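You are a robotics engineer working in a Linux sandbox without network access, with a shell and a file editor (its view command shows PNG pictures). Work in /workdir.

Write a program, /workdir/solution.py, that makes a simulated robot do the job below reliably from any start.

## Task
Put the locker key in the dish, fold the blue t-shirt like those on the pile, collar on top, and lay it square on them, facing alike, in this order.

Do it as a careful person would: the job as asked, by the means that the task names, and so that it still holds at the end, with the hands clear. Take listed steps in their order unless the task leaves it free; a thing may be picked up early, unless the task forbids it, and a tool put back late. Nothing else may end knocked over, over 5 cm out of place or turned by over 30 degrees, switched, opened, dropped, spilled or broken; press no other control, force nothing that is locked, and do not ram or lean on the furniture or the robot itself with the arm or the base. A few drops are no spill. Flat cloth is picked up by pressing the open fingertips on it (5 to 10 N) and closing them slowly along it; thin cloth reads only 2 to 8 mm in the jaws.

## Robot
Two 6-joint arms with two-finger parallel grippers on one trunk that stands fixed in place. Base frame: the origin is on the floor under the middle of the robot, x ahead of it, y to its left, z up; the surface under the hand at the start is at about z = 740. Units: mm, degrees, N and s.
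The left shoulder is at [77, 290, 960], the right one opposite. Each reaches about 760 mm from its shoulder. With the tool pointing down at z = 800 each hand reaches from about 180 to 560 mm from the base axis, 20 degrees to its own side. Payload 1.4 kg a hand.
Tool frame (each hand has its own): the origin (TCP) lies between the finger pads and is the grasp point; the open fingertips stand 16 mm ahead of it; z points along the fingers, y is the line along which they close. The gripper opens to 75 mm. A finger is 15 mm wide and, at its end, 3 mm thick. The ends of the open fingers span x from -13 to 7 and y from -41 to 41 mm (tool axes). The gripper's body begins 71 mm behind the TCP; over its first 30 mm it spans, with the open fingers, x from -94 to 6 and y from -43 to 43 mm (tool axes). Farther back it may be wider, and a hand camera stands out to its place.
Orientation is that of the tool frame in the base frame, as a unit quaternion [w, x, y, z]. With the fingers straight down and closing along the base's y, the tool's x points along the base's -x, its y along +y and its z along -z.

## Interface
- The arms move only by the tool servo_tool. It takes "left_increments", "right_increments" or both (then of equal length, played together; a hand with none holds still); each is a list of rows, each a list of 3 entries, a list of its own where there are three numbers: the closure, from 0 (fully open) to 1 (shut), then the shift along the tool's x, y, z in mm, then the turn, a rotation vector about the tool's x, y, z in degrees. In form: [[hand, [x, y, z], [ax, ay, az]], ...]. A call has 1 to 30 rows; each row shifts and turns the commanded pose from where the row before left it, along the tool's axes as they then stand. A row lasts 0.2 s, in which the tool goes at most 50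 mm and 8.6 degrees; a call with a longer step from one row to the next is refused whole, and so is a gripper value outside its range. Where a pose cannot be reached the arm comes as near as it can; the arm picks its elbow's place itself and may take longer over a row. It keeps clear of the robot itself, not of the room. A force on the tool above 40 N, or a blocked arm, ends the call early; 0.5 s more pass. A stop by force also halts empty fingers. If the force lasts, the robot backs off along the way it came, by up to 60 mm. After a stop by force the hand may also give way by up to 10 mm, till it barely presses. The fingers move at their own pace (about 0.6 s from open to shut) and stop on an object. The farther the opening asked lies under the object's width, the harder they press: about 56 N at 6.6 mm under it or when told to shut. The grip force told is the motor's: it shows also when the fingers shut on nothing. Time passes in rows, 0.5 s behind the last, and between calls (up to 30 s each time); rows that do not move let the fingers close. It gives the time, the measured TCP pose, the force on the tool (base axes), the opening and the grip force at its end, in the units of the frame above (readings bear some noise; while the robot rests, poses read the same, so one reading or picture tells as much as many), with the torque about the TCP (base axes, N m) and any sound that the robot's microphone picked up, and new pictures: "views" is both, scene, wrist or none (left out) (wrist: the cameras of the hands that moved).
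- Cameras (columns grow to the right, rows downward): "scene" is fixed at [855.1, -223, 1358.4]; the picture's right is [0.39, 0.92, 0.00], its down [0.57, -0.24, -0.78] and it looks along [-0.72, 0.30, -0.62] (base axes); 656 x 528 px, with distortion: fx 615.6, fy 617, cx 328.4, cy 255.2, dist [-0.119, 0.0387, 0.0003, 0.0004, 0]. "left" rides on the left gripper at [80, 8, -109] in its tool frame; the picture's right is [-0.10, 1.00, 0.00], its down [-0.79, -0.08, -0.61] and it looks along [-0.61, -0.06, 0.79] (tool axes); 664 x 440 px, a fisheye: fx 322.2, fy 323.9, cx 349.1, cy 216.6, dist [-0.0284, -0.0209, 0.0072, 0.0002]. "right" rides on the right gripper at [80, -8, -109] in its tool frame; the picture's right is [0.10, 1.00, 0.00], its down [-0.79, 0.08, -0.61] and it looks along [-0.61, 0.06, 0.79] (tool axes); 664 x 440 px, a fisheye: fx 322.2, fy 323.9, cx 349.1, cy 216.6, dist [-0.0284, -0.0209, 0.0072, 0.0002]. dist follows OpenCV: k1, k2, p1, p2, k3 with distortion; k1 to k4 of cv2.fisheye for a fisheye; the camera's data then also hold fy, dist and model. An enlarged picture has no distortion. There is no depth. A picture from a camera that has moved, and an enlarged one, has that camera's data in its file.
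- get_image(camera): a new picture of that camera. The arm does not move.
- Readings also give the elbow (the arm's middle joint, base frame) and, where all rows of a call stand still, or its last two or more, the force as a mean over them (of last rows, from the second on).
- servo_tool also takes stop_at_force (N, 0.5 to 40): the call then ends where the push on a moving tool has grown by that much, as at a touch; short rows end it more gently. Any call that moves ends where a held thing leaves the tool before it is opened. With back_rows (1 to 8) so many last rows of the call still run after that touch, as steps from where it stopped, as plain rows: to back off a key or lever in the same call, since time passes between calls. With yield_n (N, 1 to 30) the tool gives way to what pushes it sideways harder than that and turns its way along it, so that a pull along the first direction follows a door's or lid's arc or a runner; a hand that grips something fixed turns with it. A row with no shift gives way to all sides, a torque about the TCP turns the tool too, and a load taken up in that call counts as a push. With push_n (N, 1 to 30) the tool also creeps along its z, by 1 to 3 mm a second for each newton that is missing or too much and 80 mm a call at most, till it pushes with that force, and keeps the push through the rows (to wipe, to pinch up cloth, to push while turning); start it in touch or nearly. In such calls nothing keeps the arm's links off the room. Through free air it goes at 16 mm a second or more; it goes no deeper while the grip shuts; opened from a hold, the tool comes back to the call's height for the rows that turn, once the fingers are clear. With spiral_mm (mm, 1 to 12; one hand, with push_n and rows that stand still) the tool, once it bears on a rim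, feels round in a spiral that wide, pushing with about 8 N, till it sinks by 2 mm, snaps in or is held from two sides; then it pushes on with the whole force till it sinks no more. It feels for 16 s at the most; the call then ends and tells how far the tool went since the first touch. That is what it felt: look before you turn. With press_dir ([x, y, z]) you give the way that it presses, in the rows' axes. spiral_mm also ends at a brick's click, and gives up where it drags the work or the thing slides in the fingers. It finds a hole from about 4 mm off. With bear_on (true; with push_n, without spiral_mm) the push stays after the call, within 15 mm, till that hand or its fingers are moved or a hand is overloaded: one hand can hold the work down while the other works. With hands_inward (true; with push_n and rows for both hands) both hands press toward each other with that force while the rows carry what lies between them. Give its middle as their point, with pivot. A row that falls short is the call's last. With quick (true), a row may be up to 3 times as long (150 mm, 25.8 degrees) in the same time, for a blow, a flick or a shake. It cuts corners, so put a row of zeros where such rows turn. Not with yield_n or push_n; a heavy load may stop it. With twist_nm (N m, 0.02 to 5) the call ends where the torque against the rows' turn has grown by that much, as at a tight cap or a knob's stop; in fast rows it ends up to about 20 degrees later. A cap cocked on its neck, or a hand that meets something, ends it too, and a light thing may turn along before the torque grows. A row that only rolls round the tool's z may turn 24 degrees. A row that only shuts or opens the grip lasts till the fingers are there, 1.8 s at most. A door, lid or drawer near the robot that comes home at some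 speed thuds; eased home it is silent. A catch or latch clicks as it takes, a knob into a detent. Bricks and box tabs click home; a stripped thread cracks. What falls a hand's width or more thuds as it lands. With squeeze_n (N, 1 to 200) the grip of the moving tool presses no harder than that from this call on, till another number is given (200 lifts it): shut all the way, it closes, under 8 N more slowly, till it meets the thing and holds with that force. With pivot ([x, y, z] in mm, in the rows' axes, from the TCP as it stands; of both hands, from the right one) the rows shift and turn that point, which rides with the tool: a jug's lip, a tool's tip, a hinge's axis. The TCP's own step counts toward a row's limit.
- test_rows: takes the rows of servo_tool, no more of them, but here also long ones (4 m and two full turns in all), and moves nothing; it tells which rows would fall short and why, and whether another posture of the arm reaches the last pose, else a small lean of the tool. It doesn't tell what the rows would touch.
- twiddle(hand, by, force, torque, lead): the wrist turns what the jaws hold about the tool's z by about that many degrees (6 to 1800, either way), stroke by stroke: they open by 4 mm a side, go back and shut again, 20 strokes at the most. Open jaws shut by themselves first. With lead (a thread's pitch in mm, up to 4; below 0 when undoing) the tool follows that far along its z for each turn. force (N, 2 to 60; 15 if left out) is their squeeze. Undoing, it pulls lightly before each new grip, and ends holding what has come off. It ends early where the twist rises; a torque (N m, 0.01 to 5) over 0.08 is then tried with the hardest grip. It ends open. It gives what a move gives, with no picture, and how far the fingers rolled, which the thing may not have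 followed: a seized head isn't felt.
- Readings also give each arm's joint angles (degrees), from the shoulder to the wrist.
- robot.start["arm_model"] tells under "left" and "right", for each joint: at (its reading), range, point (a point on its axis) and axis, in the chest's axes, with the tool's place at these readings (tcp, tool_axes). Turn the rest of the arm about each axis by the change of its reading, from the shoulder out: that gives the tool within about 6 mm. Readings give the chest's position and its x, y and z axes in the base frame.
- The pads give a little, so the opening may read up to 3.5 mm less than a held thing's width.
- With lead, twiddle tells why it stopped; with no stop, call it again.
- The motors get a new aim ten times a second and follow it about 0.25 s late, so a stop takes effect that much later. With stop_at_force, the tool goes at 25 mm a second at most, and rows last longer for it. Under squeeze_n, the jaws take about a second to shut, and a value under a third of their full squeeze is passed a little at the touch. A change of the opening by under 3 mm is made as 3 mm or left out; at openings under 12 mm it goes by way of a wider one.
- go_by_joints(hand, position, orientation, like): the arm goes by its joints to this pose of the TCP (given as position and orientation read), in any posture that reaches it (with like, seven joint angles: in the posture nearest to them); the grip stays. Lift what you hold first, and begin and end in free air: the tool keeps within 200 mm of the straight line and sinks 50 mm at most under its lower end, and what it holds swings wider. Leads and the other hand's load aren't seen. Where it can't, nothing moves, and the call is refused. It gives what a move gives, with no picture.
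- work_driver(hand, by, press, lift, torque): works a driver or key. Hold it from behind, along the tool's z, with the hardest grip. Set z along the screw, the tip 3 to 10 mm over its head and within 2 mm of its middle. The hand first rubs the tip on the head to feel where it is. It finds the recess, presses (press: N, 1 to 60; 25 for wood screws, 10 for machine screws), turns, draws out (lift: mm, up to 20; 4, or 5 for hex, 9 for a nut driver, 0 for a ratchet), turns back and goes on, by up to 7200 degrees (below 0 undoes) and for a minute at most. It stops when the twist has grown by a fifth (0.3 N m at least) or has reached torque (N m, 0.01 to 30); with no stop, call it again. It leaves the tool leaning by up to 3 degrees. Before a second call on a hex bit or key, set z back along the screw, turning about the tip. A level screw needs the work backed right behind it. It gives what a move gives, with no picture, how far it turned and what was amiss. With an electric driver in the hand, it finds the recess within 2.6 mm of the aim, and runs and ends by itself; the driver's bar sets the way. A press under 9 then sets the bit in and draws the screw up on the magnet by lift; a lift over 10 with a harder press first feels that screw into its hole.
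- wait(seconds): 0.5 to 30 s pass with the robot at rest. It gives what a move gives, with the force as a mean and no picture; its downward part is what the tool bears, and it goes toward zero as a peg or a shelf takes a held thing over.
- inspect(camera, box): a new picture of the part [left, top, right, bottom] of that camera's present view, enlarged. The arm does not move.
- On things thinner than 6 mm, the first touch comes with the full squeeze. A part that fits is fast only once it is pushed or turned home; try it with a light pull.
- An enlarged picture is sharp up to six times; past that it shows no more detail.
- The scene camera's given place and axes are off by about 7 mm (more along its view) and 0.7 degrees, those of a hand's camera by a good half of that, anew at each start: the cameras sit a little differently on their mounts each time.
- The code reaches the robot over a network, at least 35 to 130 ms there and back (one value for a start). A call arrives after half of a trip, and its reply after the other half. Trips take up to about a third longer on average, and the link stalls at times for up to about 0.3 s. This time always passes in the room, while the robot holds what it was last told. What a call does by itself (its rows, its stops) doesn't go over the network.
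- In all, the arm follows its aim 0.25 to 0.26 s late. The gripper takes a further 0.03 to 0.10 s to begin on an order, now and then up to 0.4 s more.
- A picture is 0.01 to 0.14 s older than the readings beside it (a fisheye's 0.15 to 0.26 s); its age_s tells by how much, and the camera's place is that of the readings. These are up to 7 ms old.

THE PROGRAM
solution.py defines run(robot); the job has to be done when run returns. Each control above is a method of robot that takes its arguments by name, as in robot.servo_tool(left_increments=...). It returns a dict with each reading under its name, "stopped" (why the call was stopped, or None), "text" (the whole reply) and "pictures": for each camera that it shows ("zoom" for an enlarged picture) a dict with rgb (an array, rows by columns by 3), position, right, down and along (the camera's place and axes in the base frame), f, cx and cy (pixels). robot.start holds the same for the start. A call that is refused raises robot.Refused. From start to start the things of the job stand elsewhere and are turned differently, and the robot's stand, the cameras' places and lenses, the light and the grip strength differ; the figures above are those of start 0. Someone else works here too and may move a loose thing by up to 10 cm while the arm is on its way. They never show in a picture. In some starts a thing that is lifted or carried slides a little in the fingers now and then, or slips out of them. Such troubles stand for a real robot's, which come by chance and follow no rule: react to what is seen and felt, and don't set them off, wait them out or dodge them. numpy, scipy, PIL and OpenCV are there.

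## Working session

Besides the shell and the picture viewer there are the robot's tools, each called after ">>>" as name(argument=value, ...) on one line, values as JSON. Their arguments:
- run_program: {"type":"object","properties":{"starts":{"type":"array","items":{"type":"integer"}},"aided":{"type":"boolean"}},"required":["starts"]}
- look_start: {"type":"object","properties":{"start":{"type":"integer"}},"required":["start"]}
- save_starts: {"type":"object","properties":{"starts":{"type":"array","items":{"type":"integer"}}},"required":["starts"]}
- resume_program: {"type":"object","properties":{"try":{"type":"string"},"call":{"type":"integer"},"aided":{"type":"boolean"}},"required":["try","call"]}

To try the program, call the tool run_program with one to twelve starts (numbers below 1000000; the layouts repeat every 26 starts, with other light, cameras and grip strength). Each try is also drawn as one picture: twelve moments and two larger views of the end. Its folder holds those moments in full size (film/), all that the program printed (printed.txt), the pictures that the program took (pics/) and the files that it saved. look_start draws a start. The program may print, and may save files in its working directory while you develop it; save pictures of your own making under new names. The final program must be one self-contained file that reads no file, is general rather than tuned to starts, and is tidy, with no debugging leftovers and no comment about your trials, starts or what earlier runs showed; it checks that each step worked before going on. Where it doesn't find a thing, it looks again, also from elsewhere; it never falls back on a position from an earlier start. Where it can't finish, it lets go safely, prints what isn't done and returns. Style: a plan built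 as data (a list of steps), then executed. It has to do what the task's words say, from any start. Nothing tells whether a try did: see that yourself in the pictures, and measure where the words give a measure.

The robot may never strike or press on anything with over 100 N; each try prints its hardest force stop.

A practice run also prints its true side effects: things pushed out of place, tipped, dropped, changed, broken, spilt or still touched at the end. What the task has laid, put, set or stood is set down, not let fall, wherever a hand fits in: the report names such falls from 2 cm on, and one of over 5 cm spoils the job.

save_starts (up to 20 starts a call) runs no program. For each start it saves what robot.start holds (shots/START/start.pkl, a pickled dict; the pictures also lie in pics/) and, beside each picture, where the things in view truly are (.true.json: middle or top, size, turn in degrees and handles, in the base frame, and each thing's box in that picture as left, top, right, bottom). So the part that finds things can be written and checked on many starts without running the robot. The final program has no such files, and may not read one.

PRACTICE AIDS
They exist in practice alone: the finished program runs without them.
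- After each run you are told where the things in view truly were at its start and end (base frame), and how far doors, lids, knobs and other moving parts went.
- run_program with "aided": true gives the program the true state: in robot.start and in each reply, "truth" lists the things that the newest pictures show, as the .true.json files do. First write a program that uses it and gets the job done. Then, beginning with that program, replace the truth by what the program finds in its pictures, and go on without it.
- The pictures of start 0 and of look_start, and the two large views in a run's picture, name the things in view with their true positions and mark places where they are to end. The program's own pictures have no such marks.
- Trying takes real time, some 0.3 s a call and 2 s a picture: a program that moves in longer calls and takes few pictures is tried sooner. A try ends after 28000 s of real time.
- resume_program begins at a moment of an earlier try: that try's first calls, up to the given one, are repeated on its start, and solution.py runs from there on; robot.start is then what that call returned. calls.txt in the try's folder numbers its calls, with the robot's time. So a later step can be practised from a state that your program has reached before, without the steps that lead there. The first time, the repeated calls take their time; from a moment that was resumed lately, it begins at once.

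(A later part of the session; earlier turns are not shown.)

```bash
cd /workdir; cat dev/job.py
```

```text
# ---------------------------------------------------------------- the job
def outlook(tip, roll, lean):
    return Way(vec(*tip), roll, 0., vec(*lean, 0))


CORNERS = dict(left=outlook((308, 429, 1244), -55, (53, 1)), right=outlook((308, -429, 1244), 55, (53, -1)))
OVER_RIGHT = dict(left=outlook((230, 140, 1120), -3, (12, -25)), right=outlook((345, -221, 1319), -88, (61, -4)))
OVER_LEFT = dict(left=outlook((345, 221, 1319), 88, (61, 4)), right=outlook((230, -140, 1120), 3, (12, 25)))
OPEN_FOR_CLOTH = .4


def overhead(p):
    return outlook((p[0] - 195, p[1] + 100, 1135), -3, (11, -22))


def beside(p):
    return outlook((p[0] - 130, p[1] - 190, 1270), 90, (55, 0))


def pair(stations, apart, roll=0., right_roll=0.):
    """Way points for both hands at the ends of a level line: (x, y, height, turn, step) of its middle."""
    ways = {h: [] for h in HANDS}
    for x, y, z, turn, step in stations:
        for h in HANDS:
            tip = vec(x, y, TABLE + 5 + z) + SIDE[h] * apart / 2 * toward(turn + 90)
            ahead, wanted = bearing(h, tip), roll + turn + right_roll * (h == 'right')
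            ways[h].append(Way(tip, np.clip(wanted, ahead - 108, ahead + 108), step=step))
    return ways


class Job:
    def __init__(self, robot):
        self.arms = Arms(robot)

    def look(self, **ways):
        self.arms.move(**ways, rest=2, settle=True, views='wrist')
        views = [View(self.arms.now, h, self.arms.offsets[h]) for h in ways]
        self.arms.resync()
        return views

    def holds(self, *hands):
        for h in hands:
            if not 1 < self.arms.gap(h) < 25:
                raise Trouble('the %s hand has no cloth' % h)

    def let_go(self, *hands, grip=.65, back=0.):
        ways = {}
        for h in hands:
            w = self.arms.way[h]._replace(grip=grip)
            off = w._replace(tip=w.tip - back * unit(w.lean) + 30 * Z, step=15)
            ways[h] = [raised(w, 1.5), w, raised(w, 1.5), off, Way(off.tip + 100 * Z, w.roll)]
        self.arms.move(**ways)

    def survey(self):
        views = [View(self.arms.now, h) for h in HANDS if h in self.arms.now['pictures']]
        for poses in (OVER_LEFT, OVER_RIGHT, CORNERS):
            views += self.look(**poses)
        self.arms.offsets = calibrate(views)
        self.views = views[-2:]
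        edge = table_edge(views[-6:])
        self.front, self.middle = edge, 130.
        self.pile = measure([views[-3]], vec(550, -480, 0), 0., 34.)
        dbg('survey', edge, self.pile, self.arms.offsets)  # DEV

    def find_dish(self, views):
        dark = Map(views, View.dark, 14.)
        return dark.fit(rectangle(110, 110), vec(440, 350, 0), 290, span(0, 45, 6))

    def dish_closely(self, dish):
        views = self.look(left=upright('left', level(dish.at, 140), 0., 0.))
        fit = Map(views, View.dark, 23.).fit(rectangle(110, 110), dish.at, 130, span(0, 45, 3))
        dbg('dish', dish, fit)  # DEV
        if fit.score < .3:
            raise Trouble('the dish is not in sight')
        return fit

    def carry_key(self, hand, knob, goal):
        """Picks the key up by its knob and sets it down with its middle at the goal."""
        arms = self.arms
        roll = bearing(hand, knob)
        for _ in range(3):
            view, = self.look(**{hand: raised(upright(hand, knob, roll, 0.), 75)})
            seen = knob_pixel(view)
            if seen is None:
                raise Trouble('the key is not under the hand')
            was, knob = knob, view.ground(seen, knob[2] + 2)[0] - 2 * Z
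            if norm(knob - was) < 25:
                break
        blade = blade_heading(view, knob)
        dbg('key', knob, blade)  # DEV
        off = wrap(blade - roll, 180)
        roll += off - np.clip(off, -40, 40)
        grasp = upright(hand, knob - 6 * Z, roll, .2)
        arms.move(**{hand: [raised(grasp, 50), grasp._replace(step=20)]})
        arms.move(**{hand: grasp._replace(grip=1.)})
        if not 26 < arms.gap(hand) < 38:
            raise Trouble('the key is not in the fingers')
        end_roll = bearing(hand, goal)
        down = upright(hand, goal + 5 * Z - 12 * toward(blade + end_roll - roll), end_roll, 1.)
        over = [w._replace(tip=level(w.tip, 85), grip=1.) for w in (grasp, down)]
        arms.move(**{hand: over + [raised(down, 20), down._replace(step=8)]}, rest=1)
        arms.move(**{hand: raised(down, 2, grip=.38)})
        arms.move(**{hand: [raised(down, 50, grip=.38, step=25), raised(down, 160, grip=.38)]})

    def key_into_dish(self):
        dish, knob = self.find_dish(self.views), find_key(self.views)
        if knob is None:
            raise Trouble('the key is not in sight')
        if not can_reach('left', *upright('left', knob, bearing('left', knob))[:2], 28 * toward(bearing('left', knob))):
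            cloth = Map(self.views)
            room = cv2.distanceTransform((cloth.value < 0).astype('u1'), cv2.DIST_L2, 3) * cloth.PITCH
            free = cloth.points[(room > 52) & (cloth.points[..., 0] > self.front + 42) & (cloth.points[..., 1] < 100)]
            spot = level(min(free, key=lambda p: norm(p - vec(60, 300, TABLE))))
            self.carry_key('right', knob, spot)
            knob = find_key(self.look(right=CORNERS['right']))
        self.dish = self.dish_closely(dish)
        self.carry_key('left', knob, level(self.dish.at, 4))

    def slide_dish(self, goal):
        dish = self.dish_closely(self.dish)
        roll = wrap(dish.angle, 90)
        rim = upright('left', level(dish.at, 9) + 51 * toward(roll + 90), roll, .6)
        end = upright('left', rim.tip + level(goal) - dish.at, roll, 1.)
        self.arms.move(left=[raised(rim, 60), rim._replace(step=20)], rest=1)
        self.arms.move(left=rim._replace(grip=1.))
        self.arms.move(left=[end._replace(step=30), end._replace(tip=end.tip + 6 * unit(end.tip - rim.tip))], rest=1)
        self.arms.move(left=self.arms.way['left']._replace(grip=.65))
        self.arms.move(left=[raised(end, 50, grip=.65, step=25), raised(end, 160, grip=.65)])
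        self.dish = dish._replace(at=level(goal))

    def make_room(self):
        self.dish_home = self.dish.at
        self.slide_dish(vec(self.dish.at[0], max(self.dish.at[1], 485), 0))

    def dish_back(self):
        self.slide_dish(self.dish_home)

    def spread(self):
        arms, x0, y0 = self.arms, self.front, self.middle
        corner = Map(self.look(**CORNERS)[:1]).fit(NEAR_HEM_CORNER, vec(x0 + 60, 230, 0), 150, span(-90, 21, 3))
        dbg('N', corner)  # DEV
        spot = placed(corner, 20, 20)
        near = upright('right', spot, bearing('right', spot) - V['rho'], OPEN_FOR_CLOTH)
        arms.move(right=[Way(vec(max(x0 + 90, 330), -50, 950), 45, OPEN_FOR_CLOTH), raised(near, 70)])
        arms.pinch(right=near)
        self.holds('right')
        end = level(spot + vec(3, -376, 0), 60)
        arms.move(right=[raised(near, 40, grip=1.), Way(end + vec(-10, 170, 0), near.roll), Way(end, V['roll'] - 30)])
        corner = Map(self.look(left=CORNERS['left'])).fit(FAR_HEM_CORNER, end + 432 * toward(67), 70, span(-23, 21, 3))
        dbg('F', corner)  # DEV
        far = upright('left', placed(corner, 22, -22), corner.angle, OPEN_FOR_CLOTH)
        arms.move(left=raised(far, 70))
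        arms.pinch(left=far)
        self.holds(*HANDS)
        def line(*stations):
            return pair([(x, y0, z, 0, step) for x, z, step in stations], V['apart'], 0, V['roll'])
        arms.move(**line((430, 250, 47), (330, 560, 47), (330, 705, 40), (330, 706, 40)), views='scene')
        arms.move(**line(*V['spread']), quick=V['quick'])
        self.holds(*HANDS)
        self.let_go(*HANDS)

    def first_clear(self, choices):
        """The first choice of grasps, one for each hand, that the arms can take."""
        for grasps in choices:
            if self.arms.clear(**{h: [raised(w, 170), raised(w, 70), w] for h, w in grasps.items()}):
                dbg('choice', [(round(w.roll), round(norm(w.lean))) for w in grasps.values()])  # DEV
                return grasps
        raise Trouble('the arms cannot take the cloth there')

    def take(self, choices, **options):
        """Pinches the cloth up with the first of these grasps that the arms can take."""
        grasps = self.first_clear(choices)
        self.arms.move(**{h: [raised(w, 170), raised(w, 70)] for h, w in grasps.items()}, **options)
        self.arms.pinch(**grasps)
        self.holds(*grasps)
        return grasps

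    def fold_in_half(self):
        arms, x0, y0 = self.arms, self.front, self.middle
        views = self.look(**CORNERS)
        stripe, top = find_stripe(views, vec(600, y0, 0), 0.), Map(views)
        stripe = stripe._replace(angle=stripe.angle / 2)
        line = placed(stripe, -V['spine'], 0)
        reach = {h: top.extent(line, stripe.angle + 90 * SIDE[h], 275) for h in HANDS}
        dbg('flat', stripe, reach)  # DEV
        self.take([{h: upright(h, line + (reach[h] - 20) * toward(stripe.angle + 90 * SIDE[h]), stripe.angle + 90,
                               OPEN_FOR_CLOTH) for h in HANDS}])
        x, y, _ = line
        turn = V['phi']
        spine = vec(max(320, x0 + 3) - 125 * np.sin(np.radians(turn)), y0, 0)

        def out(d, z, step):
            return (*(spine + min(d, 715 - spine[0]) * toward(turn))[:2], z, turn, step)
        apart = max(sum(reach.values()) - 40, 435) + V['pull']
        arms.move(**pair([(x, y, 60, stripe.angle, 30), (x + 30, y0, 410, 0, 40)], apart, 90))
        for k, path in enumerate(V['halves']):
            if k:
                arms.move(**pair([out(40, 100, 40), (x + 30, y0, 410, 0, 45)], apart, 90))
            ways = pair([out(*p) for p in path], apart, 90)
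            for h in HANDS:
                ways[h][-1] = ways[h][-1]._replace(lean=30 * toward(turn))
            arms.move(**ways, views='scene')
            dbg('hlay', k, spine[0], spine[1], turn)  # DEV
        self.holds(*HANDS)
        self.let_go(*HANDS, back=12)
        self.half = Fit(level(spine), turn, 1.)

    def find_pile(self, near, height):
        pose = OVER_RIGHT['right']
        views = self.look(right=pose._replace(tip=vec(pose.tip[0], np.clip(near.at[1] + 270, -221, -90), pose.tip[2])))
        top, outline = Map(views, height=height, solid=True), folded_outline(near.length, near.width)
        fit = top.fit(outline, near.at, 120, span(near.angle, 35, 5), 13)
        fit = top.fit(outline, fit.at, 20, span(fit.angle, 4, 1))
        dbg('pile', near[:2], fit)  # DEV
        if fit.score < .3:
            raise Trouble('the pile is not in sight')
        return near._replace(at=fit.at, angle=fit.angle)

    def drag_pile(self, push, height, press):
        points, headings, piles = push_path(self.pile, push, 20)
        points, headings = points + [points[-1] + 14 * toward(headings[-1])], np.r_[headings, headings[-1]]
        ways = [Way(p + height * Z, bearing('right', p), 1.) for p in points]
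        forces = [(2 + .55 * press) * toward(a) - press * Z for a in headings]
        self.arms.move(right=[raised(ways[0], 130), raised(ways[0], 45), raised(ways[0], 22, step=15)])
        ramp = np.arange(1.5, press + .1, 1.5)
        self.arms.shove('right', [raised(ways[0], k) for k in (14, 7, 0)] + ways[:1] * len(ramp) + ways + ways[-1:] * 4,
                        [0 * Z] * 3 + [-f * Z for f in ramp] + forces + [forces[-1], -.8 * press * Z, -.4 * press * Z, 0 * Z])
        self.arms.move(right=raised(ways[-1], 130))
        return piles[-1]

    def push_pile(self, pushes):
        for k, push in enumerate(pushes):
            ways, room = side_push(self.pile, push)
            if room > -9:
                break
        else:
            raise Trouble('the hand cannot get at the pile')
        dbg('push', np.round([push.point.real, push.point.imag, np.degrees(np.angle(push.way)), push.amount]), k, room, ways[0].roll, ways[0].lean)  # DEV
        _, headings, piles = push_path(self.pile, push, 10)
        first, last = toward(headings[0]), toward(headings[-1])
        start, end = (w._replace(tip=w.tip - STAND_OFF * d) for w, d in ((ways[0], first), (ways[-1], last)))
        self.arms.move(right=[raised(start, 170), raised(start, 70), start._replace(step=20)])
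        nearing = [start._replace(tip=start.tip + k * first) for k in (10, 18, 24, 28, 32, 35, 38)]
        try:
            self.arms.shove('right', nearing + ways + ways[-1:] * 2,
                            [f * first for f in (0, 0, 0, .5, 1, 1.5, 2.2)] + [3 * toward(a) for a in headings] + [3 * last] * 2)
        except Trouble as trouble:
            dbg('STOP', trouble)  # DEV
            end = self.arms.way['right']._replace(tip=self.arms.way['right'].tip - 25 * first)
        self.arms.move(right=[end._replace(step=20), raised(end, 170)])
        self.arms.adrift.add('right')  # DEV
        return piles[-1]

    def slide_pile(self, goal, leftmost, loaded):
        for count in range(9):
            pile = self.pile
            if norm(pile.at - goal.at) < 18 + 2.5 * count * loaded and abs(pile.angle - goal.angle) < 6 + (3 + count) * loaded:
                return
            pushes = next_pushes(pile, goal, min(self.front + 90, goal.at[0]), leftmost, not loaded)
            if not loaded:
                push = pushes[0]
                dbg('push', np.round([push.point.real, push.point.imag, np.degrees(np.angle(push.way)), push.amount]))  # DEV
                after = self.drag_pile(push, 41, 6)
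            else:
                after = self.push_pile(pushes)
            self.pile = self.find_pile(after, 46. if loaded else 34.)
        raise Trouble('the pile does not come where it should')

    def fetch_pile(self):
        self.pile = self.pile_home = self.find_pile(self.pile, 34.)
        self.slide_pile(Fit(level(V['work']), V['work'][2], 1.), -140, False)

    def pile_back(self):
        self.slide_pile(self.pile_home, 0., True)

    def fold_onto_pile(self):
        arms = self.arms
        pile = self.pile = self.find_pile(self.pile, 34.)
        views = self.look(**CORNERS)
        top = Map(views, height=6.)
        stripe = find_stripe(views, placed(self.half, 120, 0), self.half.angle, 8.)
        spine = top.fit([(0, 160), (0, -160)], placed(stripe, -120, 0), 40, span(self.half.angle, 12, 1))
        axis = Fit(stripe.at, (stripe.angle + spine.angle) / 2, 1.)
        inset = pile.width / 2 - V['inset']
        back = top.extent(placed(axis, 0, -inset), axis.angle + 180, 170)
        front = top.extent(placed(axis, 0, -inset), axis.angle, 230)
        dbg('half', stripe, spine.angle, spine.score, back, front)  # DEV
        ahead = min(front - 22, V['hem'] - 2 * back - 20)
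        B, A = placed(axis, 18 - back, -inset), placed(axis, ahead, -inset)
        arms.move(left=Way(vec(380, 250, 1050), -20), right=Way(vec(450, -200, 1050), 10))
        roll = axis.angle
        grasps = self.take(dict(left=Way(B, roll - a, V['open'], lean * toward(roll - a)), right=upright('right', A, roll + b, V['open']))
                           for a, b in ((0, 0), (12, 0), (15, 12), (24, 20), (32, 28), (42, 36)) for lean in (14, 25, 36))
        apart = norm(A - B) + V['stretch']
        centre = (ahead + 18 - back) / 2 - (212 - back) / 2

        def over(u, z, step, turn=0, shift=0):
            return (*placed(pile, centre + shift, u - pile.width / 2 + 2)[:2], z + 39, pile.angle + 90 + turn, step)
        x, y, _ = (A + B) / 2
        ways = pair([(x, y, 100, roll + 90, 30), (x - 30, y - 10, 400, roll + 70, 40), (x - 60, y - 60, 545, roll + 55, 40)], apart, -90)
        for h, grasp in grasps.items():
            ways[h][0] = raised(grasp, 100, grip=1., step=30)
            ways[h][1] = ways[h][1]._replace(lean=grasp.lean)
        arms.move(**ways)
        for k, path in enumerate(V['lays']):
            if k:
                arms.move(**pair([over(30, 100, 40), over(130, 330, 45)], apart, -90))
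            ways = pair([over(*p) for p in path], apart, -90)
            for h in HANDS:
                ways[h][-1] = ways[h][-1]._replace(lean=30 * toward(pile.angle + 90))
            arms.move(**{h: w[:3] for h, w in ways.items()})
            arms.move(**{h: w[3:] for h, w in ways.items()}, views='scene')
            dbg('lay', k)  # DEV
        self.holds(*HANDS)
        self.let_go(*HANDS, back=12)

    def check(self):
        self.look(**CORNERS)
        self.pile = self.find_pile(self.pile, 50.)
        views = [View(self.arms.now, 'right', self.arms.offsets['right'])]
        dbg('laid', measure(views, self.pile.at, self.pile.angle, 50.))  # DEV
```

```bash
cd /workdir; cat dev/see.py dev/cal.py
```

```text
# ---------------------------------------------------------------- pictures
FINGERS = np.array([[250, 160], [284, 160], [292, 315], [420, 315], [414, 156], [450, 156],
                    [590, 320], [530, 440], [170, 440], [120, 320]])


class View:
    """A hand camera's picture, placed by the arm's joint angles and their offsets."""

    def __init__(self, reply, hand, offsets=np.zeros(6)):
        self.hand, self.camera = hand, reply['pictures'][hand]
        c = self.camera
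        self.rgb, self.read_at = c['rgb'], np.array(c['position'], float)
        self.read_axes = np.c_[c['right'], c['down'], c['along']]
        self.lens = np.array([[c['f'], 0, c['cx']], [0, c['fy'], c['cy']], [0, 0, 1.]]), np.array(c['dist'], float)
        self.joints = np.delete(np.array(reply[hand + '_joint angles'], float), 2)
        self.jacobian = jacobian(hand, self.joints, self.read_at)
        self.free = np.ones(self.rgb.shape[:2], 'u1')
        cv2.fillPoly(self.free, [FINGERS], 0)
        shut = int(1.15 * (75 - reply[hand + '_finger_gap']))
        if shut > 3:
            cv2.rectangle(self.free, (250, 156), (292 + shut, 440), 0, -1)
            cv2.rectangle(self.free, (414 - shut, 156), (450, 440), 0, -1)
        self.place(offsets)

    def place(self, offsets):
        d = self.jacobian @ np.radians(offsets)
        self.at, self.axes = self.read_at + 1000 * d[:3], Rot.from_rotvec(d[3:]).as_matrix() @ self.read_axes

    def pixels(self, points):
        (K, k), d = self.lens, (points - self.at) @ self.axes
        r = np.hypot(d[..., 0], d[..., 1]) + 1e-9
        a = np.arctan2(r, d[..., 2])
        s = a * np.polyval(np.r_[k[::-1], 1], a * a) / r
        return np.where(a < 1.05, K[0, 0] * d[..., 0] * s + K[0, 2], -9).astype('f4'), \
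            (K[1, 1] * d[..., 1] * s + K[1, 2]).astype('f4')

    def rays(self, pixels):
        n = cv2.fisheye.undistortPoints(np.asarray(pixels, float).reshape(-1, 1, 2), *self.lens)[:, 0]
        n = np.c_[n, np.ones(len(n))]
        return n / np.linalg.norm(n, axis=1, keepdims=True)

    def ground(self, pixels, z=TABLE):
        d = self.rays(pixels) @ self.axes.T
        return self.at + d * ((z - self.at[2]) / d[:, 2])[:, None]

    def sample(self, image, points):
        return cv2.remap(image, *self.pixels(points), cv2.INTER_LINEAR)

    @functools.cache
    def colours(self):
        """The picture's colours as fractions of the table's."""
        rgb = cv2.GaussianBlur(self.rgb, (0, 0), .8).astype('f4') + 2
        grey = rgb.mean(2)
        return rgb / np.median(rgb[(grey > .85 * np.percentile(grey[self.free > 0], 93)) & (self.free > 0)], 0)

    def cloth(self):
        c = self.colours()
        return (c[..., 2] > 1.25 * c[..., 0]) & (c.mean(2) < .7) | self.stripe()

    def stripe(self):
        r, g, b = np.moveaxis(self.colours(), 2, 0)
        return (r > 1.7 * b) & (g > 1.25 * b) & (r > .4)

    def dark(self):
        c = self.colours()
        return (c[..., 2] < 1.25 * c[..., 0]) & (c.max(2) < .45)


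def grid(box, pitch, z):
    """Points at height z over (x0, x1, y0, y1), laid out as a picture with the far left corner first."""
    x, y = np.meshgrid(np.arange(box[1], box[0], -pitch), np.arange(box[3], box[2], -pitch), indexing='ij')
    return np.dstack([x, y, np.full(x.shape, z)])


def blobs(mask):
    """The connected parts of a mask, the largest first."""
    n, labels, stats, _ = cv2.connectedComponentsWithStats(mask.astype('u1'))
    return [labels == k + 1 for k in np.argsort(-stats[1:, cv2.CC_STAT_AREA])[:8]]


def knob_pixel(view):
    """Where the key's red knob is in the picture, or None."""
    c = view.colours()
    red = (c[..., 0] > 1.9 * c[..., 1]) & (c[..., 0] > 1.9 * c[..., 2]) & (c[..., 1] < 1.35 * c[..., 2]) \
        & (c[..., 0] > .2) & (view.free > 0)
    for blob in blobs(cv2.morphologyEx(red.astype('u1'), cv2.MORPH_CLOSE, np.ones((5, 5)))):
        hull = cv2.convexHull(cv2.findNonZero(blob.astype('u1')))
        m = cv2.moments(hull)
        if m['m00'] < 40 or not view.free[cv2.dilate(blob.astype('u1'), np.ones((5, 5))) > 0].all():
            continue
        pixel = vec(m['m10'], m['m01']) / m['m00']
        width = 2 * np.sqrt(m['m00'] / np.pi) * norm(view.ground(pixel, TABLE + 12)[0] - view.at) / view.lens[0][0, 0]
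        if 22 < width < 46:
            return pixel


Fit = namedtuple('Fit', 'at angle score')


class Map:
    """A top view of one kind of thing, by the nearest camera: 1 where it is, -1 where it is not, 0 where none sees."""
    BOX, PITCH = (120, 980, -860, 780), 2.

    def __init__(self, views, kind=View.cloth, height=3., solid=False):
        points = grid(self.BOX, self.PITCH, TABLE + height)
        self.points, self.value = points, np.zeros(points.shape[:2], 'f4')
        nearest = np.full(self.value.shape, np.inf)
        for w in views:
            distance = np.linalg.norm(points - w.at, axis=2)
            seen = (w.sample(w.free.astype('f4'), points) > .99) & (distance < nearest)
            mask = kind(w).astype('f4')
            value = w.sample(mask, points)
            if solid:       # the sides of a block show beside its top; its foot tells them apart
                value = np.minimum(value, w.sample(mask, points - height * Z))
            self.value[seen], nearest[seen] = 2 * value[seen] - 1, distance[seen]

    def cell(self, p):
        return np.stack([self.BOX[3] - p[..., 1], self.BOX[1] - p[..., 0]], -1) / self.PITCH

    def inside(self, polygon):
        return cv2.fillPoly(np.zeros(self.value.shape, 'u1'), [np.rint(self.cell(polygon)).astype('i4')], 1) > 0

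    def extent(self, start, angle, limit, width=16.):
        """How far the thing reaches from a point along a heading."""
        steps = np.arange(0, limit, 1.)
        points = start + steps[:, None, None] * toward(angle) + span(0, width / 2)[:, None] * toward(angle + 90)
        value = cv2.remap(self.value, *np.moveaxis(self.cell(points), 2, 0).astype('f4'), cv2.INTER_LINEAR).mean(1)
        return steps[np.argmax(np.cumsum(np.where(value > 0, .5, 1) * value))]

    def fit(self, outline, near, radius, angles, band=9):
        """Where, and how turned, a piece of outline (the thing on its left) fits best; the score is 1 at most."""
        line = np.vstack([np.linspace(a, b, int(norm(np.subtract(b, a))) + 1) for a, b in zip(outline, outline[1:])])
        inward = np.gradient(line, axis=0) @ [[0, 1], [-1, 0]]
        inward /= np.linalg.norm(inward, axis=1, keepdims=True) + 1e-9
        depth = np.arange(-band + .5, band)
        probes = np.pad((line + depth[:, None, None] * inward).reshape(-1, 2), ((0, 0), (0, 1)))
        weight = np.repeat(np.sign(depth), len(line)) / len(probes)
        k, r = int(np.linalg.norm(probes, axis=1).max() / self.PITCH) + 2, int(radius / self.PITCH)
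        u, v = np.rint(self.cell(near)).astype(int)
        patch = cv2.warpAffine(self.value, vec([1, 0, k + r - u], [0, 1, k + r - v]), (2 * (k + r) + 1,) * 2)
        best = Fit(level(near), 0., -1.)
        for angle in angles:
            kernel = np.zeros((2 * k + 1,) * 2, 'f4')
            np.add.at(kernel, tuple(np.rint(k - (probes @ rot(Z, angle).T)[:, :2] / self.PITCH).astype(int).T), weight)
            _, score, _, (du, dv) = cv2.minMaxLoc(cv2.matchTemplate(patch, kernel, cv2.TM_CCORR))
            if score > best.score:
                best = Fit(vec(self.BOX[1] - (v + dv - r) * self.PITCH, self.BOX[3] - (u + du - r) * self.PITCH, TABLE),
                           float(angle), score)
        return best


def placed(fit, x, y):
    """The point (x, y) of a fitted thing, on the table."""
    return fit.at + x * toward(fit.angle) + y * toward(fit.angle + 90)


def rectangle(length, width):
    return [(length / 2 * i, width / 2 * j) for i, j in ((1, 1), (-1, 1), (-1, -1), (1, -1), (1, 1))]


def span(middle, half, step=2.):
    return middle + np.arange(-half, half + .01, step)


# ---------------------------------------------------------------- finding the joints' offsets
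OFFSET_SPREAD = vec(.5, .6, .6, 2.5, 2.5, 2.5)    # degrees, fixed for a run
JOINT_PLAY = vec(.1, .1, .1, .5, .4, 1.)          # degrees, from picture to picture


def features(view):
    u, v = view.pixels(grid((150, 950, -800, 700), 1.5, TABLE + 15))
    grey = (255 * np.clip(view.colours().mean(2) / 1.15, 0, 1) ** .6).astype('u1')
    usable = cv2.erode(cv2.remap(view.free, u, v, cv2.INTER_NEAREST), np.ones((13, 13)))
    points, marks = cv2.SIFT_create(1200, contrastThreshold=.008).detectAndCompute(
        cv2.remap(grey, u, v, cv2.INTER_LINEAR), usable)
    p = np.array([k.pt for k in points], 'f4').reshape(-1, 2)
    if len(p) < 8:
        return None
    return p, marks, view.rays(np.hstack([cv2.remap(m, p[:, :1], p[:, 1:], cv2.INTER_LINEAR) for m in (u, v)]))


def matches(views):
    found, pairs = [features(w) for w in views], []
    for a, b in itertools.combinations(range(len(views)), 2):
        if found[a] is None or found[b] is None:
            continue
        (pa, ma, ra), (pb, mb, rb) = found[a], found[b]
        ij = [(m.queryIdx, m.trainIdx) for m, n in cv2.BFMatcher().knnMatch(ma, mb, k=2)
              if m.distance < .8 * n.distance and norm(pa[m.queryIdx] - pb[m.trainIdx]) < 90]
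        if len(ij) >= 8:
            i, j = np.array(ij).T
            good = cv2.estimateAffine2D(pa[i], pb[j], ransacReprojThreshold=20.)[1]
            if good is not None and good.sum() >= 6:
                pairs += [(a, b, ra[m], rb[n]) for m, n in np.array(ij)[good[:, 0] > 0][:100]]
    return pairs


def calibrate(views):
    """The joint offsets of both arms with which the pictures agree about the things on the table."""
    pairs = matches(views)
    if len(pairs) < 40:
        raise Trouble('the pictures have too little in common')
    ia, ib, ra, rb = (np.array(c) for c in zip(*pairs))
    band = vec(TABLE, TABLE + 65)

    def errors(x):
        x = x.reshape(-1, 6)
        for w, play in zip(views, x[2:]):
            w.place(x[HANDS.index(w.hand)] * OFFSET_SPREAD + play * JOINT_PLAY)
        axes, at = np.array([w.axes for w in views]), np.array([w.at for w in views])
        a, b = np.einsum('nij,nj->ni', axes[ia], ra), np.einsum('nij,nj->ni', axes[ib], rb)
        d, ab = at[ib] - at[ia], (a * b).sum(1)
        far, near = ((at[ia, 2, None] - band) / np.maximum(-a[:, 2:], .05)).T
        t = np.clip(((d * a).sum(1) - ab * (d * b).sum(1)) / np.maximum(1 - ab * ab, 1e-6), near, far)
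        seen = a * t[:, None] - d
        return 320 * (seen / np.linalg.norm(seen, axis=1, keepdims=True) - b)

    x = np.zeros(6 * (2 + len(views)))
    for soft in (30, 20, 10, 5, 3, 2, 1.5, 1.5):
        e = errors(x)
        weight = 1 / (1 + (e * e).sum(1, keepdims=True) / soft ** 2) / max(1.5, soft / 4)
        J = np.array([((errors(x + 1e-3 * d) - e) * weight).ravel() * 1e3 for d in np.eye(len(x))]).T
        x = x - np.linalg.solve(J.T @ J + np.eye(len(x)), J.T @ (e * weight).ravel() + x)
    errors(x)
    return {h: x[6 * i:6 * i + 6] * OFFSET_SPREAD for i, h in enumerate(HANDS)}
```

```bash
cd /workdir; cat dev/shape.py dev/push.py dev/dbg.py dev/e9.py dev/mk.sh dev/o.py dev/s.py dev/tr.py dev/fake.py
```

```text
# ---------------------------------------------------------------- outlines (x toward the collar, y to the left)
NEAR_HEM_CORNER = [(80, 0), (0, 0), (0, 80)][::-1]
FAR_HEM_CORNER = [(45, 0), (0, 0), (0, -140)]
SHOULDER = [(0, 0), (2, 45), (8, 60), (18, 69), (8, 78), (0, 100), (-17, 143), (-35, 175)]
NECKLINE = [(x, -y) for x, y in SHOULDER[:0:-1]] + SHOULDER


def table_edge(views):
    """The x of the table's near edge."""
    points = grid((140, 420, -300, 300), 2., TABLE)
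    rises = []
    for w in views:
        shade = np.where(w.sample(w.free, points) > 0, w.sample(w.colours().min(2), points), np.nan)
        rises.append(np.clip(shade[:-4] - shade[4:], -.15, .15))
    return points[2 + np.argmax(np.nansum(np.hstack(rises), 1)), 0, 0]


def find_key(views):
    """The middle of the key's knob, from one picture or more, or None."""
    seen = [(w, p) for w, p in ((w, knob_pixel(w)) for w in views) if p is not None]
    if not seen:
        return None
    guesses = [np.array([w.ground(p, TABLE + h)[0] for w, p in seen]) for h in np.arange(12, 80, 2.)]
    return min(guesses, key=lambda g: g.std(0).sum() + .08 * g[0, 2]).mean(0)


def blade_heading(view, knob):
    """The way that the key's blade points: the darkest grey spoke round the knob."""
    angles = np.arange(0, 360, 5.)
    ring = np.array([[knob - 6 * Z + r * toward(a) for r in range(26, 38, 2)] for a in angles])
    shade = np.where(view.sample(view.cloth().astype('u1') | ~view.free & 1, ring) > 0, 1,
                     view.sample(view.colours().max(2), ring)).mean(1)
    return angles[np.argmax(np.minimum(np.roll(shade, 4), np.roll(shade, -4)) - shade)]


def find_stripe(views, near, angle, height=4.):
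    """The middle of the stripe on a shirt's chest, the way to the collar, and the stripe's length."""
    top = Map(views, View.stripe, height)
    mask = (top.value > 0) & (np.linalg.norm(top.points - level(near), axis=2) < 210)
    parts = blobs(cv2.dilate(mask.astype('u1'), np.ones((15, 15))))
    points = top.points[parts[0] & mask] if parts else []
    if len(points) < 60:
        raise Trouble('the stripe on the shirt is not in sight')
    along = np.linalg.svd(points - points.mean(0), full_matrices=False)[2][0]
    ends = np.percentile((points - points.mean(0)) @ along, [1, 99])
    return Fit(level(points.mean(0) + ends.mean() * along), angle + wrap(heading(along) + 90 - angle, 180), np.ptp(ends))


def folded_outline(length, width):
    half = [(length / 2 + x - 18, y) for x, y in SHOULDER[:-2]] + [(length / 2 - 24, width / 2), (-length / 2, width / 2)]
    return half + [(x, -y) for x, y in half[::-1]]


Shape = namedtuple('Shape', 'at angle length width skew sticks_out off_centre')


def measure(views, near, angle, height, apart=None):
    """The folded cloth at a place: its middle, the way its collar points, its size and how neat it is."""
    top = Map(views, height=height, solid=True)
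    mask = top.value > 0
    if apart is not None:
        mask &= ~top.inside(np.array([placed(apart, *c) for c in rectangle(apart.length + 30, apart.width + 36)]))
    mask = cv2.morphologyEx(mask.astype('u1'), cv2.MORPH_CLOSE, np.ones((9, 9)))
    parts = [b for b in blobs(cv2.morphologyEx(mask, cv2.MORPH_OPEN, np.ones((3, 3)))) if b.sum() > 8000]
    if not parts:
        return None
    blob = min(parts, key=lambda b: norm(level(top.points[b].mean(0)) - level(near)))
    points = top.points[blob]
    middle = level(points.mean(0))

    def borders(u, v, share):
        cuts = np.linspace(*np.percentile(u, [50 - share, 50 + share]), 16)
        rows = [v[abs(u - c) < 3] for c in cuts]
        return cuts, np.array([r.min() - 1 if len(r) else 0 for r in rows]), \
            np.array([r.max() + 1 if len(r) else 0 for r in rows])

    for _ in range(3):
        u, v = ((points - middle) @ rot(Z, angle))[:, :2].T
        cuts, right, left = borders(u, v, 40)
        angle += np.degrees(np.arctan(np.polyfit(cuts, (left + right) / 2, 1)[0]))
    across, back, front = borders(v, u, 40)
    left_side, right_side, back_side = np.median(left), np.median(right), np.median(back)
    front_side = np.median(front[5:11]) + 16
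    axis = (left_side + right_side) / 2
    stripe = (Map(views, View.stripe, height).value > 0) & blob
    s = (top.points[stripe] - middle) @ toward(angle + 90)
    out = max(v.max() - left_side, right_side - v.min(), back_side - u.min(), u.max() - front_side)
    frame = Fit(middle, angle, 1.)
    return Shape(placed(frame, (front_side + back_side) / 2, axis), angle, front_side - back_side,
                 left_side - right_side, np.degrees(np.arctan(np.polyfit(across, back, 1)[0])), out,
                 np.percentile(s, [2, 98]).mean() - axis if len(s) > 60 else np.inf)


# ---------------------------------------------------------------- sliding the pile (points of the table as complex numbers)
FRICTION_RADIUS = 120.
TOP_LEVER = .5              # pressing on top draws the middle of the friction toward the fingers
STAND_OFF = 40.
HAND_HULL = np.array([(x, y * (3 + 22 * t), 16 - 87 * t) for t in (.25, .5, .75, 1) for x in (7, -13 - 65 * t) for y in (-1, 1)]
                     + [(x, y * 50, -71) for x in (-94, 6) for y in (-1, 1)]
                     + [(x, y * 28, z) for x, z in ((58, -90), (102, -90), (102, -130)) for y in (-1, 1)])
Push = namedtuple('Push', 'point way lever amount')


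def flat(p):
    return p[0] + 1j * p[1]


def slid(push):
    """How the pile's middle shifts, in the pile's own axes, and how it turns under (arrays of) pushes."""
    turn = push.amount * push.lever * (np.conj(push.point) * push.way).imag / FRICTION_RADIUS ** 2
    return (1 - push.lever) * push.point * (1 - np.exp(1j * turn)) \
        + push.way * push.amount * np.exp(.5j * turn) * np.sinc(turn / 2 / np.pi), turn


def next_pushes(pile, goal, nearest, leftmost, from_top):
    """Pushes by the right hand, ranked by how well they and up to two more bring the pile to the goal."""
    a, b = pile.length / 2, pile.width / 2
    spots = [(side * (depth + 1j * along), -side * np.exp(1j * slant), 1.)
             for side, depth, half in ((-1, a, b - 35), (1j, b, a - 45), (-1j, b, a - 45))
             for along in np.linspace(-half, half, 5) for slant in (-.35, 0, .35)]
    if from_top:
        spots = [(x, np.exp(1j * np.radians(k)), TOP_LEVER) for x in (50 - a, 0, a - 65) for k in range(0, 360, 15)]
    amounts = np.geomspace(12, 230 if from_top else 130, 10)
    pushes = Push(*(np.array(c) for c in zip(*[(*s, d) for s in spots for d in amounts])))
    shift, turn = slid(pushes)
    base, corners = flat((60, -300)), [x * a + 1j * y * b for x in (-1, 1) for y in (-1, 1)]

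    def outcome(at, angle, effort):
        at, angle, effort = at[:, None], angle[:, None], effort[:, None]
        axis, end, end_axis = np.exp(1j * angle), at + np.exp(1j * angle) * shift, np.exp(1j * (angle + turn))
        bad = (end.real < nearest) | (np.max([(end + end_axis * c).imag for c in corners], 0) > leftmost) | (abs(turn) > .9)
        for middle, ax, back in ((at, axis, STAND_OFF * (not from_top)), (end, end_axis, 0)):
            arm = middle + ax * (pushes.point - back * pushes.way) - base
            inward = -(ax * pushes.way * np.conj(arm)).real / abs(arm)
            bad = bad | (abs(arm) > 660) | (arm.real < 200) | (not from_top) & (abs(arm) + back * -inward > 585 - 75 * inward)
        miss = np.hypot(abs(end - flat(goal.at)), 130 * (angle + turn - np.radians(goal.angle)))
        return end, angle + turn, effort + 5 + .04 * pushes.amount + .1 * miss + 1e3 * bad, miss

    states, first = (vec(1) * flat(pile.at), np.radians([pile.angle]), vec(0)), None
    best = np.full(len(shift), np.inf)
    for _ in range(3):
        *states, miss = outcome(*states)
        cost = states[2] + miss
        first = np.broadcast_to(np.arange(len(shift)) if first is None else first[:, None], cost.shape)
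        np.minimum.at(best, first, cost)
        keep = np.argsort(cost, None)[:900]
        states, first = [s.ravel()[keep] for s in states], first.ravel()[keep]
    return [Push(*(c[k] for c in pushes)) for k in np.argsort(best)[:30] if best[k] < 1e3]


def push_path(pile, push, pitch):
    """The places that the fingertips pass, the heading of the push at each, and the pile as it then stands."""
    axis = np.exp(1j * np.radians(pile.angle))
    shift, turn = slid(push)
    rows = int(max(push.amount, abs(shift + (np.exp(1j * turn) - 1) * push.point)) / pitch) + 2
    shift, turn = slid(push._replace(amount=np.linspace(0, push.amount, rows)))
    points = flat(pile.at) + axis * (shift + np.exp(1j * turn) * push.point)
    piles = [pile._replace(at=level(pile.at + vec(s.real, s.imag, 0)), angle=pile.angle + np.degrees(t))
             for s, t in zip(axis * shift, turn)]
    return [vec(p.real, p.imag, TABLE) for p in points], pile.angle + np.degrees(np.angle(push.way) + turn), piles


def room_for_hand(pile, way):
    """How far the hand, but for its fingertips, stays from the table and from what lies on the pile's lowest shirt."""
    p, R = tool_pose(way.tip, way.roll, way.lean)
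    u, v, h = ((p + HAND_HULL @ R.T - pile.at) @ rot(Z, pile.angle)).T
    aside = np.maximum(abs(u) - pile.length / 2, abs(v) - pile.width / 2)
    return min((np.maximum(aside, h - 85) * 40 / h.clip(20, 60)).min(), 3 * (h.min() - 12), 9 * inverse('right', p, R)[1] - 18)


def side_push(pile, push):
    """Way points for a push on the pile's lowest shirt, in the hand's roomiest pose, and that room."""
    points, headings, piles = push_path(pile, push, 10)

    def way(k, roll, lean):
        tip, roll = points[k] + 6 * Z, roll + headings[k] - headings.mean()
        return Way(tip, roll, 1., reaching('right', tip, roll, lean * toward(headings[k])))

    def room(pose):
        return min(room_for_hand(piles[k], way(k, *pose)) for k in (0, -1))
    pose = max(itertools.product(span(bearing('right', points[len(points) // 2]), 100, 10), (10, 20, 30)),
               key=lambda pose: min(room(pose), 6) - .05 * pose[1])
    return [way(k, *pose) for k in range(len(points))], room(pose)

# DEVBLOCK
import pickle, os, time
np.set_printoptions(precision=1,suppress=True,linewidth=160)
T0=[time.time()]
def dbg(*a):
    with open('dbg.txt','a') as f: print(*a,file=f)
def note(s):
    r=s.now; r['cmd']=dict(s.command); r['offsets']=s.offsets; s.log.append(r)
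    out=f"#{len(s.log)-1} t={r['t']} ({time.time()-T0[0]:.0f}s) {''.join(k[0] for k in r.get('pictures',{}))}"; T0[0]=time.time()
    for h in HANDS:
        p,R=s.pose(h)
        out+=f" | {h[0]} {p.round().astype(int)} e{(p-s.command[h][0]).round().astype(int)} F{np.round(r[h+'_contact_force']).astype(int)} g{r[h+'_finger_gap']}"
    dbg(out, r['stopped'] or '', [l for l in r['text'].split('\n') if not l.startswith(('t:','left_','right_','chest','left joints','right joints'))] or '')
def save(s): pickle.dump(s.log,open('log.pkl','wb'))
def variant(): return int(os.getcwd().split('start')[-1].split('_')[0])//26
def truth(s,name='blue t-shirt'):
    for r in s.log[::-1]:
        for t in r.get('truth',[]):
            if t['name']==name and 'centre' in t: return t
# ENDDEV
V={}
def run(robot):
    v=variant()%12
    spread=[(560,690,47),(620,650,47),(665,595,45),(680,560,40),(270,200,35),(268,25,35)]
    H=[[(380,410,40),(380,411,40),(340,385,35),(130,165,35),(20,40,30),(0,14,20)],
       [(350,395,47),(130,160,40),(15,30,30),(0,14,20)],
       [(370,400,47),(150,200,47),(30,70,35),(0,14,20)],
       [(370,385,47),(100,100,47),(0,14,25)]]
    order=[(v+k)%4 for k in (2,1,0)]
    dbg('order',order)
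    def hang(t=0,s=0): return [(20,520,45,t,s),(20,521,45,t,s),(20,522,45,t,s),(40,490,40,t,s)]
    lays=[hang(-6,20)+[(140,350,35,-12,20),(290,275,35,-12,20),(260,255,35,-10,15),(100,170,30,-4,5),(0,14,30)],
          hang(-6,20)+[(150,360,35,-10,20),(295,265,35,-10,20),(295,240,35,-10,20),(220,190,35,-7,14),(90,110,30,-2,5),(0,14,30)]]
    V.update(rho=20,roll=120,apart=460,spread=spread,quick=False,spine=[122,130][v//4%2],halves=[H[k] for k in order],hem=395,phi=-5,pull=10,
             work=[(490,-370,-62),(470,-370,-72)][v//2%2],inset=8,open=.4,stretch=6,lays=lays[v%2:][:1])
    j=Job(robot)
    try:
        for step in (j.survey,j.key_into_dish,j.make_room,j.spread,j.fetch_pile,j.fold_in_half,j.fold_onto_pile,j.check,j.pile_back,j.dish_back,j.check):
            dbg('==',step.__name__); step()
    except Trouble as e: dbg('TROUBLE',e); print(e)
    finally: save(j.arms)
#!/bin/bash
cd /workdir; cat dev/base.py dev/see.py dev/cal.py dev/shape.py dev/push.py dev/dbg.py "$@" > solution.py; python3 -m py_compile solution.py; date
import sys,glob,re
for f in ('base','see','cal','shape','push','dbg'): exec(open(f'/workdir/dev/{f}.py').read())
def runs(tag):
    if '_' in tag:
        t,ns=tag.split('_',1); return [d for n in ns.split('+') for d in glob.glob(f'/workdir/runs/{t}_start{n}')]
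    return sorted(glob.glob(f'/workdir/runs/{tag}*'),key=lambda d:(d.split('/')[-1][:3],int(re.findall(r'\d+',d)[-1])))
def index(d,key):
    if re.fullmatch(r'-?\d+',key): return int(key)
    m=re.fullmatch(r'(.*?)([+-]\d+)?',key); n=0
    for l in open(d+'/dbg.txt'):
        if l[0]=='#': n=int(l[1:].split()[0])
        elif l.lstrip('= ').startswith(m[1]): return n+int(m[2] or 0)
def load(d): return pickle.load(open(d+'/log.pkl','rb'))
def gam(im):
    return (255*np.clip(im/np.percentile(im.mean(2),92)*1.0,0,1)**0.65).astype('u1')
def gridp(box,res,z=745):
    XX,YY=np.meshgrid(np.arange(box[1],box[0],-res),np.arange(box[3],box[2],-res),indexing='ij'); return np.dstack([XX,YY,np.full_like(XX,z,float)])
def ortho(w,box,res=1.5,z=745):
    im=w.sample(gam(w.rgb),gridp(box,res,z))
    for x in range(200,box[1],100):
        for y in range(-900,1000,100): cv2.circle(im,(int((box[3]-y)/res),int((box[1]-x)/res)),4 if y==0 and x==500 else 2,(255,255,0),-1)
    return im
def sheet(ims,cols,width,lab):
    h=int(width*ims[0].shape[0]/ims[0].shape[1]); out=[]
    for im,l in zip(ims,lab):
        im=cv2.resize(im,(width,h),interpolation=cv2.INTER_AREA); cv2.putText(im,l,(3,14),0,.5,(255,40,40),1,cv2.LINE_AA); out.append(im)
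    while len(out)%cols: out.append(out[0]*0)
    cv2.imwrite('/workdir/view/s.png',np.vstack([np.hstack(out[i:i+cols]) for i in range(0,len(out),cols)])[...,::-1])
if __name__=='__main__':
    # o.py tag cols width box idx:cam[:r] ...
    ims=[];lab=[];box=eval(sys.argv[4])
    for tag in sys.argv[1].split(','):
      for d in runs(tag):
        try: log=load(d)
        except Exception as e: print(d,e); continue
        for spec in sys.argv[5:]:
            s=spec.split(':'); cam={'l':'left','r':'right','s':'scene'}[s[1]]
            try: r=log[index(d,s[0])]; c=r['pictures'][cam]
            except Exception: print('missing',d,spec); continue
            off=log[-1].get('offsets',{}).get(cam,np.zeros(6))
            ims.append(gam(c['rgb']) if len(s)>2 or cam=='scene' else ortho(View(r,cam,off),box)); lab.append(d.split('start')[-1]+' '+spec)
    sheet(ims,int(sys.argv[2]),int(sys.argv[3]),lab)
def drawfit(im,box,res,fit,outline,col=(255,0,0)):
    P=np.array([placed(fit,*p) for p in outline]); cv2.polylines(im,[np.rint(np.c_[box[3]-P[:,1],box[1]-P[:,0]]/res).astype('i4')],False,col,1,cv2.LINE_AA)
import sys; sys.path.insert(0,'/workdir/dev')
from o import *
pat=sys.argv[2]
def short(l):
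    l=re.sub(r'np\.float\d+\(([^)]*)\)',r'\1',l); l=re.sub(r'array\(|, 740\. *\]\)|[a-z_]+=|Fit|Shape|\[','',l)
    l=re.sub(r'-?\d+\.\d+',lambda m:('%.2f' if abs(float(m[0]))<1 else '%.0f')%float(m[0]),l); return re.sub(r'[ ,]+',' ',l.replace('. ',' ').replace('.,',' ')).strip()
for d in runs(sys.argv[1]):
    print(d.split('start')[-1],' ; '.join(short(l)[:260] for l in open(d+'/dbg.txt') if re.search(pat,l)))
import sys; sys.path.insert(0,'/workdir/dev')
from o import *
def nums(l): return [float(x) for x in re.findall(r'-?\d+\.?\d*(?:e-?\d+)?',re.sub(r'np\.float\d+','',l))]
def shirt(log,n):
    for r in log[n::-1][:3]:
        for t in r.get('truth',[]):
            if t['name']=='blue t-shirt': return t
def loc(fit,p): return ((np.array(p)-fit.at)@rot(Z,fit.angle)).round().astype(int).tolist()
def j(x): return str(x).replace(' ','').replace('],[',' ').replace('[','').replace(']','')
if __name__=='__main__':
  for d in runs(sys.argv[1]):
    log=load(d); pile=None; name=d.split('start')[-1]
    for l in open(d+'/dbg.txt'):
        if l[0]=='#': n=int(l[1:].split()[0])
        if l.startswith('pile') and step!='check': v=nums(l); pile=Fit(vec(v[4],v[5],740),v[7],1)
        if l.startswith('=='): step=l.split()[1]
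        if l.startswith('half ') and 'h' in sys.argv[2]:
            v=nums(l); s=Fit(vec(v[0],v[1],740),v[3],1); t=shirt(log,n)
            print(name,'half hem',j([loc(s,p)[:2] for p in t['own_corners'][:2]]),'sleeves',j([loc(s,p)[:2] for p in t['own_corners'][2:]]),'neck',j(loc(s,t['neck'])[:2]),'box',j([loc(s,p)[:2] for p in t['corners']]))
        if l.startswith('lay') and 'l' in sys.argv[2] or l.startswith('laid') and 'f' in sys.argv[2]:
            t=shirt(log,n)
            if t: print(name,l[:5].strip(),j([loc(pile,p)[:2] for p in t['corners']]),'| neck',j(loc(pile,t['neck'])),'| top',int(t['top_z']-779))
        if l.startswith('order'): order=nums(l)
        if l.startswith('hlay') and 'H' in sys.argv[2]:
            v=nums(l); s=Fit(vec(v[1],v[2],740),v[3],1); t=shirt(log,n)
            print('H',int(order[int(v[0])]),name,int(v[0]),'hem',j([loc(s,p)[0] for p in t['own_corners'][:2]]),'neck',j(loc(s,t['neck'])[:2]),'top',int(t['top_z']-740),t['lies_open'])
import sys,os,pickle,tempfile,numpy as np
from scipy.spatial.transform import Rotation as Rot
src=open('/workdir/solution.py').read()
class Fake:
    class Refused(Exception): pass
    def __init__(s,n):
        s.start=pickle.load(open(f'/workdir/shots/{n%26}/start.pkl','rb')); s.s=dict(s.start); s.n=0; s.gap=3
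    def go_by_joints(s,**k): return dict(s.s)
    def test_rows(s,**k): return dict(text='')
    def servo_tool(s,**k):
        r=dict(s.s); q=3 if k.get('quick') else 1
        for h in('left','right'):
            rows=k.get(h+'_increments')
            if not rows: continue
            assert len(rows)<=30
            p=np.array(r[h+'_position']); R=Rot.from_quat(np.roll(r[h+'_orientation'],-1))
            for g,d,a in rows:
                assert 0<=g<=1 and np.linalg.norm(d)<=50*q and np.linalg.norm(a)<=8.6*q,(g,d,a)
                p=p+R.apply(d); R=R*Rot.from_rotvec(np.radians(a))
            r[h+'_position']=p.tolist(); r[h+'_orientation']=np.roll(R.as_quat(),1).tolist(); r[h+'_finger_gap']=max(s.gap,75*(1-g)); n=len(rows)
        r['t']=round(r['t']+.2*n+.6,1); r['stopped']=None; r['text']=f'rows {n}'; s.n+=1
        s.s=r; return dict(r)
def dry(n,xe,pile,steps,show):
    d=tempfile.mkdtemp()+f'/start{n}'; os.makedirs(d); os.chdir(d); g={}
    exec(src,g); vec,Fit,Shape=g['vec'],g['Fit'],g['Shape']; f=Fake(n)
    g['Map'].fit=lambda s,o,near,r,angles,band=9:Fit(g['level'](near) if r<200 else vec(450,350,740),float(np.mean(angles)),1.)
    g['Map'].__init__=lambda *a,**k:None
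    g.update(measure=lambda v,near,angle,height,apart=None:Shape(vec(*pile[:2],740),pile[2],345,265,0,0,0),calibrate=lambda v:{h:np.zeros(6) for h in ('left','right')},table_edge=lambda v:xe,
      find_stripe=lambda v,near,angle,height=4:Fit(g['level'](near),angle,160))
    g['Map'].extent=lambda s,st,a,limit,width=16:{275:237,170:118,230:190}[limit]
    f.g=g
    def key(s): s.dish=Fit(vec(450,350,740),0.,1.)
    g['Job'].key_into_dish=key
    g['run'](f); print('==',n,xe,pile,f.s['t']); seen=0
    for l in open('dbg.txt'):
        if l[0]=='#':
            if show: print(l.split('(')[0],l.split('|')[1].split(' e[')[0],l.split('|')[2].split(' e[')[0],l.split('[')[-1].strip())
        elif l[0]=='=': step=l.strip(); seen=0; show and print(step)
        elif l.startswith('push') or l[0] in 'UT' and seen<9: print(step,l.strip()[:200]); seen+=1
if __name__=='__main__':
    for i,a in enumerate(sys.argv[2:]): dry(*eval(a),None,i<int(sys.argv[1]))
```

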